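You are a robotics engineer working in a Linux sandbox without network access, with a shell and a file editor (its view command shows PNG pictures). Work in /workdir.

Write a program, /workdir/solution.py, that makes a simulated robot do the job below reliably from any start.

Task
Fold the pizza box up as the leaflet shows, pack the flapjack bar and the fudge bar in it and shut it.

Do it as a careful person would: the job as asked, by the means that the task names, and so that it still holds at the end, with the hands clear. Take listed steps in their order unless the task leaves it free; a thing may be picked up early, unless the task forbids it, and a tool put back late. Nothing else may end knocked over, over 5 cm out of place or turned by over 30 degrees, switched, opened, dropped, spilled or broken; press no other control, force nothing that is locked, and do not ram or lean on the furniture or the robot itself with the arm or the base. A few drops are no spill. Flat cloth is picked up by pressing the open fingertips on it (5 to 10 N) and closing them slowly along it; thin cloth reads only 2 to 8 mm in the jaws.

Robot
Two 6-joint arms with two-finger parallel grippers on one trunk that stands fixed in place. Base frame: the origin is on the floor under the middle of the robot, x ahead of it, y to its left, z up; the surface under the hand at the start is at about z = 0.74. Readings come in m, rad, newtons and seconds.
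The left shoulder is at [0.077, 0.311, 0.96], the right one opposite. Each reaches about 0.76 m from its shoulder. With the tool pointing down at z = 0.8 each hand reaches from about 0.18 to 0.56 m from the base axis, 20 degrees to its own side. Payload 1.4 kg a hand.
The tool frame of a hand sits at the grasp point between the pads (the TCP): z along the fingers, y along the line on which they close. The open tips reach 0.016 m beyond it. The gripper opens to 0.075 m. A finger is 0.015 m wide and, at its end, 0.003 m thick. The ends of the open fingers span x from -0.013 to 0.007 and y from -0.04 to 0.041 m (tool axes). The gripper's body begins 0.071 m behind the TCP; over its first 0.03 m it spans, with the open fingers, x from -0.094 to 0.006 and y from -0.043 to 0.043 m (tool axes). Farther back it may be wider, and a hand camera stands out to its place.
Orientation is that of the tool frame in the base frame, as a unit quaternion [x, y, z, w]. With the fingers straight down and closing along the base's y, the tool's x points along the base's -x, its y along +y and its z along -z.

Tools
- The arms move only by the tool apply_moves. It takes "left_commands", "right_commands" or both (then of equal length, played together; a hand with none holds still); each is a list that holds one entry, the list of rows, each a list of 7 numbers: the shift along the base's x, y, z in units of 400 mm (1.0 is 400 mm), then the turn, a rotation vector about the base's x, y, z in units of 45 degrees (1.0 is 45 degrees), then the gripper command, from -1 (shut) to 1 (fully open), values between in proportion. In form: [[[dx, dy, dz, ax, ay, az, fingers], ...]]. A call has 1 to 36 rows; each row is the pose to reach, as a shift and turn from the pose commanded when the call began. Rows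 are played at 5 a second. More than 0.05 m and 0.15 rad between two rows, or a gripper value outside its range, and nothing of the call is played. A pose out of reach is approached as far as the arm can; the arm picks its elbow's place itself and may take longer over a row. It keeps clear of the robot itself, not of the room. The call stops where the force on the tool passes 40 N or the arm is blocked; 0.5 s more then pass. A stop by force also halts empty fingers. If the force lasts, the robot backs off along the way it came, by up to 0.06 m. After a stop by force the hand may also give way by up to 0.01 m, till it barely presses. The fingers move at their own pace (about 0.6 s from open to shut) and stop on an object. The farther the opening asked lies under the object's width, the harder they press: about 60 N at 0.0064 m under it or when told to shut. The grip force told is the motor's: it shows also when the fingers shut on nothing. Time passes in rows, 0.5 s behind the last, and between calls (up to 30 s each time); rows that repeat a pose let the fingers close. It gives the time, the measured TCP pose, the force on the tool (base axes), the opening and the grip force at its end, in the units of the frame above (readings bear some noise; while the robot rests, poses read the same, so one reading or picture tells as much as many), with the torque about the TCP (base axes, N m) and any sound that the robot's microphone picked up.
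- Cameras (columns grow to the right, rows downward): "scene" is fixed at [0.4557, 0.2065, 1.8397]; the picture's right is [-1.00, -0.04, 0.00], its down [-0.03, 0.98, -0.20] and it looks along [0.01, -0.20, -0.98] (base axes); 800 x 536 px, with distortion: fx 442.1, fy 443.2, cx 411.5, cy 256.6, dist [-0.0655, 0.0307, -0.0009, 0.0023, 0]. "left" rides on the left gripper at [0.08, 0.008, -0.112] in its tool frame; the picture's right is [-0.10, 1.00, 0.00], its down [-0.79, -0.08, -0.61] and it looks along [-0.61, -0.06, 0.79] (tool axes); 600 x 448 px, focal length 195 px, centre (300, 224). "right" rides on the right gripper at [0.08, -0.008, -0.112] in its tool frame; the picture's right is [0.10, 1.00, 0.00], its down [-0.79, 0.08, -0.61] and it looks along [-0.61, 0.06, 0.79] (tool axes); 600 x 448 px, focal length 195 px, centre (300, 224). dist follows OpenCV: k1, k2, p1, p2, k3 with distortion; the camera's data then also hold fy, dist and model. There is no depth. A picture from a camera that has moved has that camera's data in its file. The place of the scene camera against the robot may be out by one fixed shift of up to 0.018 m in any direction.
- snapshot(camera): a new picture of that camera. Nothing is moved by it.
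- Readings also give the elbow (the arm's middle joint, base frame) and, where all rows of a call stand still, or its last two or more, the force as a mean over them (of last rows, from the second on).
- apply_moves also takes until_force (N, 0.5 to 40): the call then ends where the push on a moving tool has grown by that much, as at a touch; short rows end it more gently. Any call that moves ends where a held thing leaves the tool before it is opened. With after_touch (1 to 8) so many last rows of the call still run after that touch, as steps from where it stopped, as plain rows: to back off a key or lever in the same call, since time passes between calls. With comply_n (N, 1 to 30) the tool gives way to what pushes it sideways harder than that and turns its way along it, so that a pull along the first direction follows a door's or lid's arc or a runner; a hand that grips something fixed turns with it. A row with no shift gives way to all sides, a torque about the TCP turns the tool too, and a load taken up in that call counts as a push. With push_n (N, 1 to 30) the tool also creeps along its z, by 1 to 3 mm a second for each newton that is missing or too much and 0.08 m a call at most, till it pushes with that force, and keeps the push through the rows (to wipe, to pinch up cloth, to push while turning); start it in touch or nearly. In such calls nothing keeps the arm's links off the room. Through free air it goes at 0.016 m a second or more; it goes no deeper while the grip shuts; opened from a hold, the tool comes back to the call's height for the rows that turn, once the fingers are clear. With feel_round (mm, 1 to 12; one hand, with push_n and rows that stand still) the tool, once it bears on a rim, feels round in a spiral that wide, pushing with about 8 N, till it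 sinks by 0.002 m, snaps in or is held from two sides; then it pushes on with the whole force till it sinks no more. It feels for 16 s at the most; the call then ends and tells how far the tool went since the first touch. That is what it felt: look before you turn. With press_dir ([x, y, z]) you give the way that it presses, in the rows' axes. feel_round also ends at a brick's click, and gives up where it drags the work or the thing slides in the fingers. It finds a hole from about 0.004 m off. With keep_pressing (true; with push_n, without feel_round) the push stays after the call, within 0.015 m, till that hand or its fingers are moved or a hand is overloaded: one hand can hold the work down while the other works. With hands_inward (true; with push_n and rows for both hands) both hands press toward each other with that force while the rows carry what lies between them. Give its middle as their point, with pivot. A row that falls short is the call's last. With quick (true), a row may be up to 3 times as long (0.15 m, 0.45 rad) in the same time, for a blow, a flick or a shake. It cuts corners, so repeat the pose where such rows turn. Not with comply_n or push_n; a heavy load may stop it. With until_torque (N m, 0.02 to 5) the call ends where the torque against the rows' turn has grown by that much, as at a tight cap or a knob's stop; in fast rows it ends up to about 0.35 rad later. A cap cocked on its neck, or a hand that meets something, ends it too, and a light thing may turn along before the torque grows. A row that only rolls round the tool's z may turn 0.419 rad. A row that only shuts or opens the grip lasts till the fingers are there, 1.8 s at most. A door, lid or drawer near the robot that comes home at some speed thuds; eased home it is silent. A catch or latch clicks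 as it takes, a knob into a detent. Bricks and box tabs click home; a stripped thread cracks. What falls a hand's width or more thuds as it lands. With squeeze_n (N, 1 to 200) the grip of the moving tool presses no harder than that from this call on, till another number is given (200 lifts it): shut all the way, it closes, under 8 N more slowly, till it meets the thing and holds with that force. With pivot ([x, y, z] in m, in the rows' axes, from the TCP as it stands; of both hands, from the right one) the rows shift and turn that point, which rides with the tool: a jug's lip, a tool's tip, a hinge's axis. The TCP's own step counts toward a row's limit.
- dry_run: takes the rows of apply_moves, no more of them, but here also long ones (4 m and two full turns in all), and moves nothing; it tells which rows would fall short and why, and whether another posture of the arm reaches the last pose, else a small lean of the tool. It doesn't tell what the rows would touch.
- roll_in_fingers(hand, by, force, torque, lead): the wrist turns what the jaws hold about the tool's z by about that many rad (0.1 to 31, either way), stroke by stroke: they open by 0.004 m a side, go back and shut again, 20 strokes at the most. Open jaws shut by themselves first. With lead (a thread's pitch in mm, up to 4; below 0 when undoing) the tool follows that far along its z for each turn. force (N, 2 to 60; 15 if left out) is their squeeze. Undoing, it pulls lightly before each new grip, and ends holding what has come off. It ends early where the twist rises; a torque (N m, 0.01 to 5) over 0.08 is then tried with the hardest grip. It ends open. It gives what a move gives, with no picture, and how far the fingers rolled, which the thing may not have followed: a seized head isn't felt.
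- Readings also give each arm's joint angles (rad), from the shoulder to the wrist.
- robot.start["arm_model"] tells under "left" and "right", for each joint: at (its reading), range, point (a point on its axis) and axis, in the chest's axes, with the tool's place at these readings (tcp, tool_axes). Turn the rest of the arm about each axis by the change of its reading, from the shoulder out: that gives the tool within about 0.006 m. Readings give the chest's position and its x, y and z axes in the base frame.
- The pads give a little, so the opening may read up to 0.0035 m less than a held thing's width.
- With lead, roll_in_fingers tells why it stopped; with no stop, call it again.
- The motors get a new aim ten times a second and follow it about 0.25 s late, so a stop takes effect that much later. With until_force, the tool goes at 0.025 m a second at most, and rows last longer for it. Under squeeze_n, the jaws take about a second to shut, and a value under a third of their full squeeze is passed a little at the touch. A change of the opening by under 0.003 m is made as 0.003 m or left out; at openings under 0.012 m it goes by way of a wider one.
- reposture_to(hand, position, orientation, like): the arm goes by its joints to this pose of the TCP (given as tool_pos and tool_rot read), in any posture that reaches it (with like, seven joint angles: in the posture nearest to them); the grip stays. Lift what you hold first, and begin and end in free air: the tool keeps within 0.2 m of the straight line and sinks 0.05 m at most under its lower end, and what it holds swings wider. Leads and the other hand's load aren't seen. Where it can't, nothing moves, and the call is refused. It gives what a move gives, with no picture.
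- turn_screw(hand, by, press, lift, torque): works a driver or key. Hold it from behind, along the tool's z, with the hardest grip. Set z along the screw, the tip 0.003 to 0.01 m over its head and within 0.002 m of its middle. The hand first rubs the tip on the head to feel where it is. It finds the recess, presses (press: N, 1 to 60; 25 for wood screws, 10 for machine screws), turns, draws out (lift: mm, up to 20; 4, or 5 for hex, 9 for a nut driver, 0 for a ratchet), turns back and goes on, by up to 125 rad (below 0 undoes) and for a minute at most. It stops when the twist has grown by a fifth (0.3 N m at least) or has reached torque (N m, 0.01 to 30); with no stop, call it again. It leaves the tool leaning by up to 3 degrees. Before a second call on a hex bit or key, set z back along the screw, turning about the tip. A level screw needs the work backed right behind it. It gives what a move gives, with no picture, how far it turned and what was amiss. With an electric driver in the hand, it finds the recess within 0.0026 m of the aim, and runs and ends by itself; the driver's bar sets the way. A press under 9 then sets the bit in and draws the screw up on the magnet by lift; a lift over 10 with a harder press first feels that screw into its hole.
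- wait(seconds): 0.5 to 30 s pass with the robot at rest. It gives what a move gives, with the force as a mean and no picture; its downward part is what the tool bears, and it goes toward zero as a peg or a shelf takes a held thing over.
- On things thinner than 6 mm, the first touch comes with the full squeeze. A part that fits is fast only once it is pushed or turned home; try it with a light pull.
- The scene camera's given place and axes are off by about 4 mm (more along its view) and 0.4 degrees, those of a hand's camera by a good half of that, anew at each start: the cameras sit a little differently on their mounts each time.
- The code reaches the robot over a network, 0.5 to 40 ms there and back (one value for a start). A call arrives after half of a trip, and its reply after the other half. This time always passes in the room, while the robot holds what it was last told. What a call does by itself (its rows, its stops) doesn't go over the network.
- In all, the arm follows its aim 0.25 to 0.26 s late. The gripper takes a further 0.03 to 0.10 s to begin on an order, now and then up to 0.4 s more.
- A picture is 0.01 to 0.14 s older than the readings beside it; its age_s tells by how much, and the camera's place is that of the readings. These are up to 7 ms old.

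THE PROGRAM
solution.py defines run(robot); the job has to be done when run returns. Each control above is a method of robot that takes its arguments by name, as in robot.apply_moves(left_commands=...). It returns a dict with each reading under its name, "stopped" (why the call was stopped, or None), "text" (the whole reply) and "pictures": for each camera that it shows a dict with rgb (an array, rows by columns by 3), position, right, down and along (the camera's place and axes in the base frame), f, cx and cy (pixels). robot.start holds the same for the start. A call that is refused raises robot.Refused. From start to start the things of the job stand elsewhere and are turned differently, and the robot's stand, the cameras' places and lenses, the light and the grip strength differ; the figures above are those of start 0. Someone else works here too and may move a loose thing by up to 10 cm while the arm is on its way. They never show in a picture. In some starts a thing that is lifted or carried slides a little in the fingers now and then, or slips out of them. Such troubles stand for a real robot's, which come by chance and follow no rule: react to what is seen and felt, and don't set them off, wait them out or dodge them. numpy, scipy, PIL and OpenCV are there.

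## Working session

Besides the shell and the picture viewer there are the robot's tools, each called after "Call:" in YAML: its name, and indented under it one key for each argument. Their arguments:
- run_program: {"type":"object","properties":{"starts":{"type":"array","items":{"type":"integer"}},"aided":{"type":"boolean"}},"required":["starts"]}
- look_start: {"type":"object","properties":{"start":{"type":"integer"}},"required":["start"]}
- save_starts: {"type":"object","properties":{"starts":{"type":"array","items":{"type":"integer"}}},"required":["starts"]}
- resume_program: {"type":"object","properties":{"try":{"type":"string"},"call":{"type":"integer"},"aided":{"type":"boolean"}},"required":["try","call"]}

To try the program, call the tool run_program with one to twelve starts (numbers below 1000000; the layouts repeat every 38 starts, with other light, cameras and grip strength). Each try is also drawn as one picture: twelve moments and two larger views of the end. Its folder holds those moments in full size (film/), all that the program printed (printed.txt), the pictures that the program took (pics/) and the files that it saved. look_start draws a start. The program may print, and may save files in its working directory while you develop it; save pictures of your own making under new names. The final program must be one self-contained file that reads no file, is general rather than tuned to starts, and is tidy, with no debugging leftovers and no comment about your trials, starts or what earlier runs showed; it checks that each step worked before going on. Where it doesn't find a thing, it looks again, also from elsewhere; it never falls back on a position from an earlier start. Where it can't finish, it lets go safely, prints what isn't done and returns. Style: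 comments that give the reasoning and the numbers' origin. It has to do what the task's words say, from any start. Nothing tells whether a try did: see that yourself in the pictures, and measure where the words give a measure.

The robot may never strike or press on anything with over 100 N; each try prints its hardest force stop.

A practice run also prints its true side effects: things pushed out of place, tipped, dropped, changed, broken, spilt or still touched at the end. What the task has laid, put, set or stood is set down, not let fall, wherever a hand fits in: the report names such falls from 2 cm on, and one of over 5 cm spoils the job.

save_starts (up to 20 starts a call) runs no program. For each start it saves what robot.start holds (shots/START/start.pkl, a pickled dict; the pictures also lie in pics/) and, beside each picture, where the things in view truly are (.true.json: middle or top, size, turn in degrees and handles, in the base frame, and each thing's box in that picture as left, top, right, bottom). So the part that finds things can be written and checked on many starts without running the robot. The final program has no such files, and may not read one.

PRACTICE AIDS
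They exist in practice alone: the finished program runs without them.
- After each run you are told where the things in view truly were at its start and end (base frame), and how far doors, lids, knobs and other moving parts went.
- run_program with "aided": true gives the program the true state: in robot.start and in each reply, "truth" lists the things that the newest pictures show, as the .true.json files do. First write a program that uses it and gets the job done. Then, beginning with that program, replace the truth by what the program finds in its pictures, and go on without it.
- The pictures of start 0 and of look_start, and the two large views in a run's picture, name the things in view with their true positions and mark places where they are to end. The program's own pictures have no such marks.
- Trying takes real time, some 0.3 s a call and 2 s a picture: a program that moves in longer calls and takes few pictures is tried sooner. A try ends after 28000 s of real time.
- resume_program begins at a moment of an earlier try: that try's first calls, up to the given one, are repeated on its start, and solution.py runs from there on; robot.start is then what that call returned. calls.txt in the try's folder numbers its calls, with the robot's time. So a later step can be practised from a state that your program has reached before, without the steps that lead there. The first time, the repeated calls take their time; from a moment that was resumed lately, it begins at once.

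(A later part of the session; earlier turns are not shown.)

```bash
cd /workdir && cat src/a_base.py src/b_box.py src/c_see.py src/c_tour.py
```

```text
import copy
import re
from collections import Counter, namedtuple
from contextlib import suppress

import numpy as np
import cv2
from scipy.spatial.distance import cdist
from scipy.spatial.transform import Rotation

X, Y, Z = np.eye(3)
TABLE = 740.0


def turn(vec):
    """Rotation matrix of a rotation vector in radians."""
    return cv2.Rodrigues(np.array(vec, float))[0]


def rot(axis, degrees):
    return turn(np.asarray(axis, float) * np.radians(degrees))


def rotvec(R):
    return Rotation.from_matrix(R).as_rotvec()


def unit(v):
    return np.asarray(v, float) / (np.linalg.norm(v) + 1e-12)


def cross(a, b):
    return np.array([a[1] * b[2] - a[2] * b[1], a[2] * b[0] - a[0] * b[2], a[0] * b[1] - a[1] * b[0]])


def heading(degrees):
    return np.array([np.cos(np.radians(degrees)), np.sin(np.radians(degrees)), 0.0])


def azimuth(v):
    return np.degrees(np.arctan2(v[1], v[0]))


def wrap(degrees):
    return (degrees + 180) % 360 - 180


def ramp(x, a, b):
    t = np.clip((x - a) / (b - a), 0, 1)
    return t * t * (3 - 2 * t)


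# ---------------------------------------------------------------- the arms
# Link lengths and joint ranges are those of robot.start["arm_model"].
HANDS = ('left', 'right')
SIDE = {'left': 1, 'right': -1}
UPPER, FORE, FORE_BEND, WRIST = 264.0, 252.3, 0.2401, 73.7
TOOL = np.array([44.0, 0.0, 166.6])
Q_LOW = np.array([-2.58, -1.536, 0.40, -1.536, 0.035, -2.059])
Q_HIGH = np.array([2.58, 2.059, 3.054, 1.536, 3.107, 2.059])
STRAIGHT = Q_LOW[2] + 0.025
TIP = np.array([4.0, 0.0, 16.0])
OPEN = 75.0


def shoulder(hand):
    return np.array([60.0, 300.0 * SIDE[hand], 960.0])


def forward(hand, q):
    """TCP, tool axes, and a point on and the axis of each joint."""
    s = -SIDE[hand]
    out = np.array([np.cos(s * q[0]), np.sin(s * q[0]), 0.0])
    side = np.array([-out[1], out[0], 0.0])

    def link(a):
        return np.sin(a) * out + np.cos(a) * Z

    p0 = shoulder(hand)
    p1 = p0 + 20 * out
    p2 = p1 + UPPER * link(q[1])
    p3 = p2 + FORE * link(q[1] + q[2] - FORE_BEND)
    a = q[1] + q[2] + q[3]
    p4 = p3 + WRIST * link(a)
    x0 = link(a + np.pi / 2)
    b, c = s * (q[4] - np.pi / 2), s * q[5]
    z = np.cos(b) * link(a) - np.sin(b) * side
    y0 = np.cos(b) * side + np.sin(b) * link(a)
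    R = np.array([np.cos(c) * x0 + np.sin(c) * y0, np.cos(c) * y0 - np.sin(c) * x0, z]).T
    return p4 + R @ TOOL, R, np.array([p0, p1, p2, p3, p4, p4]), np.array([s * Z, side, side, side, s * x0, s * z])


def inverse(hand, p, R):
    """Joint angles for a TCP pose, elbow up; out of reach, the arm points at it with the elbow as straight as it goes."""
    s = -SIDE[hand]
    w = p - R @ TOOL - shoulder(hand)
    az = np.arctan2(w[1], w[0])
    out = np.array([np.cos(az), np.sin(az), 0.0])
    z = R[:, 2]
    b = np.arcsin(np.clip(z[1] * out[0] - z[0] * out[1], -1, 1))
    a = np.arctan2(z @ out, z[2]) % (2 * np.pi)
    r, h = np.hypot(w[0], w[1]) - 20 - WRIST * np.sin(a), w[2] - WRIST * np.cos(a)
    e = np.arccos(np.clip((r * r + h * h - UPPER ** 2 - FORE ** 2) / (2 * UPPER * FORE), -1, np.cos(STRAIGHT - FORE_BEND)))
    q1 = np.arctan2(r, h) - np.arctan2(FORE * np.sin(e), UPPER + FORE * np.cos(e))
    x0 = np.cos(a) * out - np.sin(a) * Z
    c = np.arctan2(R[:, 0] @ cross(z, x0), R[:, 0] @ x0)
    return np.array([s * az, q1, e + FORE_BEND, a - q1 - e - FORE_BEND, np.pi / 2 - s * b, s * c])


def joint_margin(q):
    return float(np.minimum(q - Q_LOW, Q_HIGH - q).min())


def weight_torque(points, axes, R):
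    """Torque (N m) of the links' weight on joints 2 to 5, from rough link masses."""
    torque = np.zeros(6)
    for kg, at, n in ((1.3, (points[1] + points[2]) / 2, 2), (1.0, (points[2] + points[3]) / 2, 3),
                      (0.45, points[4], 4), (0.9, points[4] + 70 * R[:, 2], 5)):
        d = at - points[:n]
        torque[:n] -= 9.81e-3 * kg * (axes[:n, 0] * d[:, 1] - axes[:n, 1] * d[:, 0])
    return torque[1:5]


def pointing(az, tilt=0.0, roll=0.0):
    """Tool axes: fingers leaning `tilt` degrees from straight down toward azimuth `az`, then rolled."""
    return rot(Z, az) @ rot(Y, -tilt) @ np.diag([-1.0, 1.0, -1.0]) @ rot(Z, -roll)
THICK=2.6
def mirror(poly): return [(u,-v) for u,v in poly][::-1]
def sym(half): return half+mirror(half)
_side=[(88.2,86.6),(88.2,139.6),(-88.2,139.6),(-88.2,86.6)]
_ear=[(88.2,89.5),(148.2,89.5),(148.2,127),(129.5,137),(88.2,137)]
_bear=[(-u,v) for u,v in _ear][::-1]
_wing=[(-150,82),(-153,93),(-163,105),(-180,119),(-199,127.3),(-294,127.3),(-309,82)]
# name: parent, point on hinge, direction away from parent, outline
PANELS={
 'base':(None,(0,0),(1,0),sym([(91.6,86.6),(-91.6,86.6)])),
 'front':('base',(91.6,0),(1,0),sym([(144.6,87),(91.6,87)])),
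 'top':('front',(144.6,0),(1,0),sym([(151.5,83.5),(144.6,83.5)])),
 'inner':('top',(151.5,0),(1,0),sym([(203.8,81),(151.5,83.5)])),
 'back':('base',(-91.6,0),(-1,0),sym([(-91.6,87),(-144.6,87)])),
 'lid':('back',(-144.6,0),(-1,0),sym([(-144.6,82),(-317.6,82)])),
 'flap':('lid',(-317.6,0),(-1,0),sym([(-317.6,77),(-362.5,64.5)])),
}
for _n,_f,_s in(('+',list,1),('-',mirror,-1)):
    PANELS['side'+_n]=('base',(0,86.6*_s),(0,_s),_f(_side))
    PANELS['fear'+_n]=('side'+_n,(88.2,0),(1,0),_f(_ear))
    PANELS['bear'+_n]=('side'+_n,(-88.2,0),(-1,0),_f(_bear))
    PANELS['wing'+_n]=('lid',(0,82*_s),(0,_s),_f(_wing))
NAMES=list(PANELS); HINGES=NAMES[1:]
def frames(ang):
    "pose of each panel in box frame (mm); flat coordinates have z=0 in the card's middle"
    F={'base':(np.eye(3),np.array([0,0,THICK/2]))}
    for n in HINGES:
        par,p,d,_=PANELS[n]; a=np.radians(ang.get(n,0)); c,s=np.cos(a),np.sin(a)
        d=np.array([*d,0.]); z=np.array([0,0,1.]); p=np.array([*p,0.])
        R=np.eye(3)+(c-1)*(np.outer(d,d)+np.outer(z,z))+s*(np.outer(z,d)-np.outer(d,z))
        Rp,tp=F[par]; F[n]=(Rp@R,tp+Rp@(p-R@p))
    return F
def _samples(step=5.):
    out=[]
    for i,n in enumerate(NAMES):
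        P=np.array(PANELS[n][3],float)
        for a,b in zip(P,np.roll(P,-1,0)):
            L=np.linalg.norm(b-a); t=(b-a)/L; k=max(1,int(L/step))
            for s in (np.arange(k)+0.5)/k: out.append([i,*(a+(b-a)*s),t[0],t[1]])
    return np.array(out)
SAMP=_samples()
POLY=[np.array(PANELS[n][3],float) for n in NAMES]
def cam_of(pic):
    return np.array(pic['position'],float),_ortho(np.c_[pic['right'],pic['down'],pic['along']])
def _ortho(R):
    U,_,V=np.linalg.svd(R); return U@V
def pix(pic,d):
    z=np.maximum(d[...,2],1e-6); x=d[...,0]/z; y=d[...,1]/z
    if 'dist' in pic:
        k1,k2,p1,p2,k3=pic['dist']; r2=np.minimum(x*x+y*y,2); k=1+k1*r2+k2*r2*r2+k3*r2**3
        x,y=x*k+2*p1*x*y+p2*(r2+2*x*x),y*k+p1*(r2+2*y*y)+2*p2*x*y
    return np.stack([pic['f']*x+pic['cx']-0.5,pic.get('fy',pic['f'])*y+pic['cy']-0.5],-1)
def hits(F,o,D):
    "ray parameter at which rays o+t*D meet each panel (inf: miss)"
    out=np.full((len(NAMES),len(D)),np.inf)
    for i,n in enumerate(NAMES):
        R,t=F[n]; ol=(o-t)@R; Dl=D@R; s=-ol[2]/np.where(abs(Dl[:,2])<1e-9,1e-9,Dl[:,2])
        q=ol[:2]+s[:,None]*Dl[:,:2]; P=POLY[i]; E=np.roll(P,-1,0)-P
        ins=((q[:,None,1]-P[:,1])*E[:,0]-(q[:,None,0]-P[:,0])*E[:,1]>=0).all(1)&(s>0)
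        out[i,ins]=s[ins]
    return out
ANC=np.zeros((len(NAMES),len(HINGES)))
for _i,_n in enumerate(NAMES):
    while PANELS[_n][0]: ANC[_i,HINGES.index(_n)]=1; _n=PANELS[_n][0]
def bil(im,q):
    return cv2.remap(im,q[...,0].astype(np.float32),q[...,1].astype(np.float32),cv2.INTER_LINEAR,borderMode=cv2.BORDER_REPLICATE)
class View:
    def __init__(s,pic,hue=25.):
        s.pic=pic; p,s.R=cam_of(pic); s.p=p*1000
        im=cv2.GaussianBlur(pic['rgb'].astype(np.float32),(0,0),0.7)+4
        a=np.log(im[...,0]/im[...,1]); b=np.log(im[...,1]/im[...,2])
        s.h,s.sat,s.val=np.degrees(np.arctan2(a,b)),np.hypot(a,b),im.max(-1); s.sethue(hue)
        s.lum=np.log(im[...,:2].mean(-1)+6); s.room=None
    def sethue(s,hue):
        s.hue=hue; d=s.h-hue
        s.card=(ramp(d,-34,-10)*ramp(-d,-27,-13)*ramp(s.sat,0.14,0.28)*ramp(s.val,45,80)).astype(np.float32)
        s.grey=(1-ramp(s.sat,0.12,0.2)*ramp(s.val,45,75)).astype(np.float32)
    def hide(s,centres,radii):
        """Mark where the balls of an arm show; its dark faces take on the card's colour, so colour alone doesn't tell."""
        depth=(centres-s.p)@s.R[:,2]; ok=depth>np.maximum(radii+10,0.3*np.linalg.norm(centres-s.p,axis=1))
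        for (x,y),r in zip(s.px(centres[ok]),radii[ok]*s.pic['f']/depth[ok]): cv2.circle(s.grey,(round(x),round(y)),round(r+2),1,-1)
    def ground(s,q):
        """Where the rays through these pixels meet the table's plane."""
        rays=np.c_[(q-[s.pic['cx'],s.pic['cy']])/s.pic['f'],np.ones(len(q))]@s.R.T; return s.p+rays*((TABLE-s.p[2])/np.minimum(rays[:,2:],-1e-3))
    def telling(s,q):
        """Whether an edge would show at these pixels: not next to an arm, nor against the floor, which may have the card's colour."""
        return (bil(s.grey,q[None])[0]<0.5)&(s.room is None or s.room.on_table(s.ground(q))>0)
    def px(s,P): return pix(s.pic,(P-s.p)@s.R)
    def inside(s,q,m=2):
        H,W=s.card.shape; return (q[...,0]>m)&(q[...,0]<W-1-m)&(q[...,1]>m)&(q[...,1]<H-1-m)
class State:
    def __init__(s,c,R,ang=None): s.c=np.array(c,float); s.R=np.array(R); s.ang={n:0. for n in HINGES}; s.ang.update(ang or {})
    def copy(s): return State(s.c,s.R,s.ang)
    def frames(s): return {n:(s.R@R,s.c+s.R@t) for n,(R,t) in frames(s.ang).items()}
def outline(st,vw,F=None):
    "edge samples that show in this view"
    F=F or st.frames(); idx=SAMP[:,0].astype(int)
    Rs=np.array([F[n][0] for n in NAMES])[idx]; ts=np.array([F[n][1] for n in NAMES])[idx]
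    P=ts+Rs[:,:,0]*SAMP[:,1:2]+Rs[:,:,1]*SAMP[:,2:3]; Tn=Rs[:,:,0]*SAMP[:,3:4]+Rs[:,:,1]*SAMP[:,4:5]
    N=Rs[:,:,2]; O=np.cross(Tn,N); D=P-vw.p; dist=np.linalg.norm(D,axis=1)
    M=np.cross(Tn,D); M/=np.linalg.norm(M,axis=1)[:,None]+1e-9; M*=np.where((M*O).sum(1)<0,-1,1)[:,None]
    ok=(D@vw.R[:,2]>0.25*dist)&vw.inside(vw.px(P))
    P,Tn,N,O,D,dist,M,idx=(x[ok] for x in(P,Tn,N,O,D,dist,M,idx))
    H=hits(F,vw.p,D-0.6*O); H[idx,np.arange(len(idx))]=np.inf
    ok=H.min(0)>1-4/dist
    E=P+N*np.sign((N*M).sum(1))[:,None]*THICK/2
    gap=np.maximum(3.5,3*dist/vw.pic['f'])
    Hb=hits(F,vw.p,E+M*gap[:,None]-vw.p); behind=Hb.min(0); bi=Hb.argmin(0)
    Nb=np.array([F[n][0][:,2] for n in NAMES])[bi]
    sil=~np.isfinite(behind)
    ok&=sil|(abs((Nb*N).sum(1))<0.9)|((behind-1)*dist>25)
    E,Tn,M,idx,sil=(x[ok] for x in(E,Tn,M,idx,sil))
    q=vw.px(E); t=vw.px(E+Tn*0.5)-q; tl=np.linalg.norm(t,axis=1); t/=tl[:,None]+1e-9
    n=np.c_[t[:,1],-t[:,0]]; n*=np.sign(((vw.px(E+M*0.5)-q)*n).sum(1))[:,None]
    return E,q,t,n,idx,sil,worth(q,t,n,tl*10)
def worth(q,t,n,spacing):
    """What each edge point counts for: points that lie within a few pixels of each other, as on a wall seen edge-on, share one vote."""
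    across,along=q@n.T-(q*n).sum(1),q@t.T-(q*t).sum(1); reach=np.maximum(spacing,6)
    return 1/((abs(across)<np.maximum(spacing/2,3))*np.maximum(1-abs(along)/reach,0)).sum(0)
def _ridges(step=6.):
    out=[]
    def add(panel,a,b,flat):
        a,b=np.array(a,float),np.array(b,float); L=np.linalg.norm(b-a); k=max(1,int(L/step))
        for s in (np.arange(k)+0.5)/k: out.append((NAMES.index(panel),*(a+(b-a)*s),*((b-a)/L),flat))
    for s,n in((1,'+'),(-1,'-')):
        add('base',(85.6,32*s),(85.6,62*s),('front',))
        add('base',(-85,86.6*s),(85,86.6*s),('side'+n,)); add('lid',(-305,82*s),(-155,82*s),('wing'+n,))
        add('front',(95,88.3*s),(142,88.3*s),('front','side'+n,'fear'+n)); add('back',(-95,88.3*s),(-142,88.3*s),('back','side'+n,'bear'+n))
        add('side'+n,(88.2,92*s),(88.2,134*s),('fear'+n,)); add('side'+n,(-88.2,92*s),(-88.2,134*s),('bear'+n,))
    add('base',(-91.6,-82),(-91.6,82),('back',)); add('back',(-144.6,-78),(-144.6,78),('lid',)); add('lid',(-317.6,-73),(-317.6,73),('flap',))
    return np.array([o[:5] for o in out]),np.array([[n in o[5] for n in HINGES] for o in out])
RIDGE,RFLAT=_ridges()
def creases(st,vw,F):
    ok=~(RFLAT&(abs(np.array([st.ang[n] for n in HINGES]))>8)).any(1); S=RIDGE[ok]; idx=S[:,0].astype(int)
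    Rs=np.array([F[n][0] for n in NAMES])[idx]; ts=np.array([F[n][1] for n in NAMES])[idx]
    P=ts+Rs[:,:,0]*S[:,1:2]+Rs[:,:,1]*S[:,2:3]+Rs[:,:,2]*THICK/2; Tn=Rs[:,:,0]*S[:,3:4]+Rs[:,:,1]*S[:,4:5]
    D=P-vw.p; dist=np.linalg.norm(D,axis=1)
    ok=(D@vw.R[:,2]>0.25*dist)&vw.inside(vw.px(P))&(-(D*Rs[:,:,2]).sum(1)>0.3*dist)&(dist<1.6*vw.pic['f'])
    ok[ok]=hits(F,vw.p,D[ok]).min(0)>0.999
    P,Tn,idx=P[ok],Tn[ok],idx[ok]
    q=vw.px(P); t=vw.px(P+Tn*0.5)-q; tl=np.linalg.norm(t,axis=1); t/=tl[:,None]+1e-9
    return P,q,t,np.c_[t[:,1],-t[:,0]],idx,np.zeros(len(q),bool),np.clip(tl*10/6,0.1,1)
def match_crease(vw,q,t,n,rng):
    s=np.arange(-rng-5,rng+6.); Q=q[:,None,None]+n[:,None,None]*s[None,:,None,None]+t[:,None,None]*np.arange(-4,5,2.)[None,None,:,None]
    Q=Q.reshape(len(q),-1,2); get=lambda im:bil(im,Q).reshape(len(q),len(s),5).mean(2)
    C,L=get(vw.card),get(vw.lum); sh=lambda A,k:A[:,5+k:A.shape[1]-5+k]
    mid=(sh(L,-1)+2*sh(L,0)+sh(L,1))/4; a,b=(sh(L,-5)+sh(L,-4))/2-mid,(sh(L,5)+sh(L,4))/2-mid
    r=(a+b)/2*np.minimum(sh(C,-5),sh(C,5)); ss=s[5:-5]
    k=np.clip(r.argmax(1),1,len(ss)-2); i=np.arange(len(q)); both=np.minimum(a,b)[i,k]
    a,b,c=r[i,k-1],r[i,k],r[i,k+1]; den=a-2*b+c
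    d=ss[k]+np.clip(np.where(den<-1e-6,0.5*(a-c)/np.minimum(den,-1e-6),0),-1,1)
    return d,(b>0.035)&(both>0.02)&(b>=a)&(b>=c)&vw.inside(q+n*d[:,None],6)
def measure(st,vw,F,rng):
    E,q,t,n,idx,sil,ppm=outline(st,vw,F)
    if len(q)<3: return None
    A=[E,q,n,idx,sil,ppm,*match(vw,q,t,n,sil,rng)]
    if rng<=12:
        E,q,t,n,idx,sil,ppm=creases(st,vw,F)
        if len(q): A=[np.concatenate(x) for x in zip(A,[E,q,n,idx,sil,ppm,*match_crease(vw,q,t,n,rng)])]
    return A
def match(vw,q,t,n,sil,rng):
    s=np.arange(-rng-3,rng+4.); Q=q[:,None,None]+n[:,None,None]*s[None,:,None,None]+t[:,None,None]*np.array([-1.5,0,1.5])[None,None,:,None]
    Q=Q.reshape(len(q),-1,2); get=lambda im:bil(im,Q).reshape(len(q),len(s),3).mean(2)
    C,L,G=get(vw.card),get(vw.lum),get(vw.grey)
    sh=lambda A,k:A[:,3+k:A.shape[1]-3+k]
    step=(sh(C,-3)+2*sh(C,-2)+3*sh(C,-1)-3*sh(C,1)-2*sh(C,2)-sh(C,3))/6
    step*=1-np.maximum(sh(G,2),sh(G,3))*0.9
    inner=np.minimum(abs(sh(L,-2)+2*sh(L,-1)-2*sh(L,1)-sh(L,2))/3/0.15,3)**0.5*np.minimum(sh(C,-3),sh(C,3))*0.6
    r=np.where(sil[:,None],step,inner); ss=s[3:-3]
    k=np.clip((r*np.exp(-0.25*(ss/rng)**2)).argmax(1),1,len(ss)-2); i=np.arange(len(q))
    a,b,c=r[i,k-1],r[i,k],r[i,k+1]; den=a-2*b+c
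    d=ss[k]+np.clip(np.where(den<-1e-6,0.5*(a-c)/np.minimum(den,-1e-6),0),-1,1)
    good=(b>np.where(sil,0.4,0.35))&vw.inside(q+n*d[:,None],4)&(b>=a)&(b>=c)
    return d,good
NB=6+len(HINGES)
def box_state(y): return State(y[:3],turn(y[3:6]),dict(zip(HINGES,np.degrees(y[6:NB]))))
def box_from(y): return State(y[:3],turn([y[3],y[4],0])@turn([0,0,y[5]]),dict(zip(HINGES,np.degrees(y[6:NB]))))
def fit(vw,y0,C,p0,R0,pivot,ranges,start=None):
    """y: box place, tilt and yaw, creases, camera shift and turn about the pivot; prior y0, C"""
    y=y0.copy() if start is None else start.copy(); L=np.linalg.cholesky(C+np.eye(len(y))*1e-12); A=np.eye(len(y)); share=count=miss=0
    for rng in ranges:
        st=box_from(y); dR=turn(y[NB+3:]); vw.R=dR@R0; vw.p=pivot+y[NB:NB+3]+dR@(p0-pivot)
        F=st.frames(); M=measure(st,vw,F,rng)
        if M is None: break
        E,q,n,idx,sil,ppm,d,good=M; seen=vw.telling(q+n*2)
        hit=good&(abs(d)<2); count=ppm@hit; miss=ppm@(sil&seen&~hit); share=ppm@(hit&sil)/max(ppm@(hit&sil)+miss,1)
        if good.sum()<8: break
        E,q,n,idx,sil,d,ppm=(x[good] for x in(E,q,n,idx,sil,d,ppm))
        ax=np.array([F[k][0]@cross([*PANELS[k][2],0],Z) for k in HINGES]); pv=np.array([F[k][1]+F[k][0]@[*PANELS[k][1],0] for k in HINGES])
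        g=np.stack([((vw.px(E+e*0.2)-q)*n).sum(1)*5 for e in np.eye(3)],1)
        J=np.c_[g,np.cross(E-st.c,g),(np.cross(ax[None],E[:,None]-pv[None])*g[:,None]).sum(2)*ANC[idx],-g,-np.cross(E-pivot-y[NB:NB+3],g)]@L
        w=np.where(sil,0.45,0.11)*ppm/(1.5**2+(0.7*np.linalg.norm(g,axis=1))**2)*min(1,6/rng)
        x0=np.linalg.solve(L,y-y0); x=np.zeros(len(y))
        for c in (1.0,0.7,0.5,0.4):
            ww=w/(1+((d-J@x)/max(c*rng,1.2))**2)**2; A=J.T@(J*ww[:,None])+np.eye(len(y))
            x=np.linalg.solve(A,J.T@(ww*d)-x0)
        y=y+L@x
    dR=turn(y[NB+3:]); vw.R=dR@R0; vw.p=pivot+y[NB:NB+3]+dR@(p0-pivot)
    vw.count,vw.share,vw.miss=count,share,miss; vw.score=count-0.5*miss-0.7*np.sum(np.linalg.solve(L,y-y0)**2)
    return y,L@np.linalg.inv(A)@L.T
def scan(vw,y,i,mean,sd):
    """The angle of crease i that fits the picture best, the rest being as in y, and how far off other angles lie that fit about as well."""
    angles=np.arange(max(mean-2.8*sd,-1.0),min(mean+2.8*sd,2.4),0.045); scores=-1.25*((angles-mean)/sd)**2; y=y.copy()
    for k,y[i] in enumerate(angles):
        E,q,t,n,idx,sil,ppm=outline(box_from(y),vw)
        if len(q)<3: continue
        d,good=match(vw,q,t,n,sil,3); hit=good&(abs(d)<2); shows=hit|vw.telling(q+n*2)
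        scores[k]+=(np.where(sil,np.where(hit,1,-1),np.where(hit,0.7,-0.4))*ppm)[shows].sum()
    best=angles[scores.argmax()]; w=np.exp((scores-scores.max())/2.5)
    return best,np.sqrt(w@(angles-best)**2/w.sum())
# ---------------------------------------------------------------- finding things in the scene picture
CELL = 4.0
MAP_X, MAP_Y = np.arange(-100, 1000, CELL), np.arange(-800, 600, CELL)
BARS = ('flapjack', 'fudge')
BAR = np.array([110.0, 48.0, 17.0])
SHEET = np.array([420.0, 135.0, 265.0])


def band(vw, hue, half, sat):
    """How surely each pixel has this hue (degrees, in View's sense) and at least this saturation."""
    return (ramp(-abs(wrap(vw.h - hue)), -half - 6, -half + 6) * ramp(vw.sat, 0.7 * sat, 1.2 * sat) * ramp(vw.val, 35, 60)).astype(np.float32)


def colours(vw):
    return {'table': band(vw, vw.hue - 58, 32, 0.16), 'floor': band(vw, vw.hue + 34, 15, 0.33) * (1 - ramp(vw.sat, 0.8, 1.0)).astype(np.float32),
            'flapjack': band(vw, 82, 14, 0.85), 'fudge': band(vw, -130, 22, 0.38),
            'white': ((1 - ramp(vw.sat, 0.13, 0.2)) * ramp(vw.val, 105, 140)).astype(np.float32)}


def lookup(vw, image, P):
    """The image's values at points of the room; 0 outside the picture."""
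    flat = P.reshape(-1, P.shape[-2], 3)
    q = vw.px(flat)
    return (bil(image, q) * (vw.inside(q) & ((flat - vw.p) @ vw.R[:, 2] > 30))).reshape(P.shape[:-1]).astype(np.float32)


def from_above(vw, image, z=TABLE):
    x, y = np.meshgrid(MAP_X, MAP_Y, indexing='ij')
    return lookup(vw, image, np.stack([x, y, 0 * x + z], -1))


def stencil(polygons, yaw, half):
    out = np.zeros((2 * half + 1, 2 * half + 1), np.uint8)
    for P in polygons:
        q = (np.asarray(P) @ rot(Z, yaw)[:2, :2].T / CELL + half)[:, ::-1]
        cv2.fillPoly(out, [np.round(q * 16).astype(np.int32)], 1, shift=4)
    return out.astype(np.float32)


def best_place(score_at, yaws):
    best = (-np.inf,)
    for yaw in yaws:
        s = score_at(yaw)
        i, j = np.unravel_index(s.argmax(), s.shape)
        best = max(best, (float(s[i, j]), MAP_X[i], MAP_Y[j], float(yaw)))
    return best


def correlate(image, kernel):
    return cv2.filter2D(image, -1, kernel, borderType=cv2.BORDER_CONSTANT)


def find_box(vw, st, yaws):
    """Share of the box that shows, and its place and heading: card inside the outline that it has from this camera, none around it."""
    C = colours(vw)
    card, bare = from_above(vw, vw.card), from_above(vw, np.maximum(C['table'], C['floor']))

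    far = np.maximum(np.hypot(*np.meshgrid(MAP_X - st.c[0], MAP_Y - st.c[1], indexing='ij')) - 220, 0) / 400

    def score(yaw):
        F = State(st.c, rot(Z, yaw), st.ang).frames()
        corners = [F[n][1] + P @ F[n][0][:, :2].T - vw.p for n, P in zip(NAMES, POLY)]
        inner = stencil([(vw.p + P * (TABLE - vw.p[2]) / P[:, 2:] - st.c)[:, :2] for P in corners], 0, 110)
        rim = cv2.dilate(inner, np.ones((9, 9), np.uint8)) - inner
        return (correlate(card - 2 * bare, inner) - correlate(card, rim)) / inner.sum() - far

    rough = best_place(score, yaws)
    return best_place(score, rough[3] + np.arange(-6, 7, 1.5))


def rectangle(a, b):
    return [[(a / 2, b / 2), (-a / 2, b / 2), (-a / 2, -b / 2), (a / 2, -b / 2)]]


def find_bar(vw, name):
    """A bar shows as a frame of its own colour round a white label, or, upside down, all in its colour.
    Seen at a slant, its near sides add to the outline."""
    C = colours(vw)
    own, white = (from_above(vw, C[k], TABLE + BAR[2]) for k in (name, 'white'))

    def score(yaw, side):
        shifts = np.linspace(0, side @ rot(Z, yaw)[:2, :2], 3)
        label, top = (stencil(rectangle(BAR[0] - a, BAR[1] - b), yaw, 30) for a, b in ((26, 18), (0, 0)))
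        whole, wider = (stencil(np.add(rectangle(BAR[0] + m, BAR[1] + m), shifts[:, None]), yaw, 30) for m in (0, 30))
        frame = top - label
        labelled = np.minimum(correlate(own, (2 * frame - label - 0.7 * (wider - whole)) / frame.sum()) / 2,
                              correlate(white, label / label.sum()) + 0.5)
        return np.maximum(labelled, 0.6 * correlate(own, (whole - 0.7 * (wider - whole)) / whole.sum()))

    _, x, y, yaw = best_place(lambda a: score(a, np.zeros(2)), np.arange(0, 180, 10))
    side = (vw.p[:2] - [x, y]) * BAR[2] / max(vw.p[2] - TABLE, 60)
    return best_place(lambda a: score(a, side), yaw + np.arange(-14, 15, 2))


def find_edge(views):
    """The table's near edge as (heading of its inward normal, distance from the origin): table beyond, floor before."""
    table, floor = (np.max([from_above(vw, colours(vw)[k]) for vw in views], axis=0) for k in ('table', 'floor'))
    x, y = np.meshgrid(MAP_X, MAP_Y, indexing='ij')
    near = (np.hypot(x - 300, y) < 600)
    best = (-np.inf,)
    for az in np.arange(-90, 90, 0.5):
        n = heading(az)
        k = ((x * n[0] + y * n[1])[near] / 2 + 500).astype(int)
        a, b = (np.convolve(np.bincount(k, m[near], 1100), np.ones(20))[:1100] for m in (table, floor))
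        s = np.minimum(a[20:] - a[:-20], 2 * (b[:-20] - b[20:]))
        best = max(best, (float(s.max()), float(az), (s.argmax() + 1 - 500) * 2.0))
    return best


def find_leaflet(vw):
    """Middle of the sheet's foot and the heading in which it leans back: white within its outline, none outside."""
    C = colours(vw)
    image = cv2.GaussianBlur(C['white'] - C['table'] - 0.3 * vw.card, (0, 0), 1.0)
    a, b = np.linspace(-0.47, 0.47, 14), np.linspace(0.04, 0.96, 8)

    def outline_points(m):
        s, t = m / SHEET[0], m / 297
        return np.r_[np.c_[a, 0 * a - t], np.c_[0 * b + 0.5 + s, b], np.c_[0 * b - 0.5 - s, b]]

    def score(poses, m):
        def at(ab):
            back = np.c_[np.cos(np.radians(poses[:, 2])), np.sin(np.radians(poses[:, 2]))][:, None]
            xy = poses[:, None, :2] + back * ab[:, 1:] * SHEET[1] + back[..., ::-1] * [-1, 1] * ab[:, :1] * SHEET[0]
            return lookup(vw, image, np.dstack([xy, 0 * xy[..., 0] + TABLE + ab[:, 1] * SHEET[2]]))
        return (at(outline_points(-m)) - at(outline_points(m))).mean(1) + 0.5 * at(outline_points(-60)).mean(1)

    def grid(*ranges):
        return np.stack(np.meshgrid(*ranges), -1).reshape(-1, 3)

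    poses = grid(np.arange(250, 900, 25.), np.arange(-650, 400, 25.), np.arange(-100, 60, 8.))
    found = []
    for pose in poses[np.argsort(-score(poses, 25))[:12]]:
        for step, m in ((6, 12), (2, 5)):
            r = np.arange(-3, 4.) * step
            near = pose + grid(r, r, r / 4)
            s = score(near, m)
            pose = near[s.argmax()]
        found.append((float(s.max()), *pose))
    return max(found)
```

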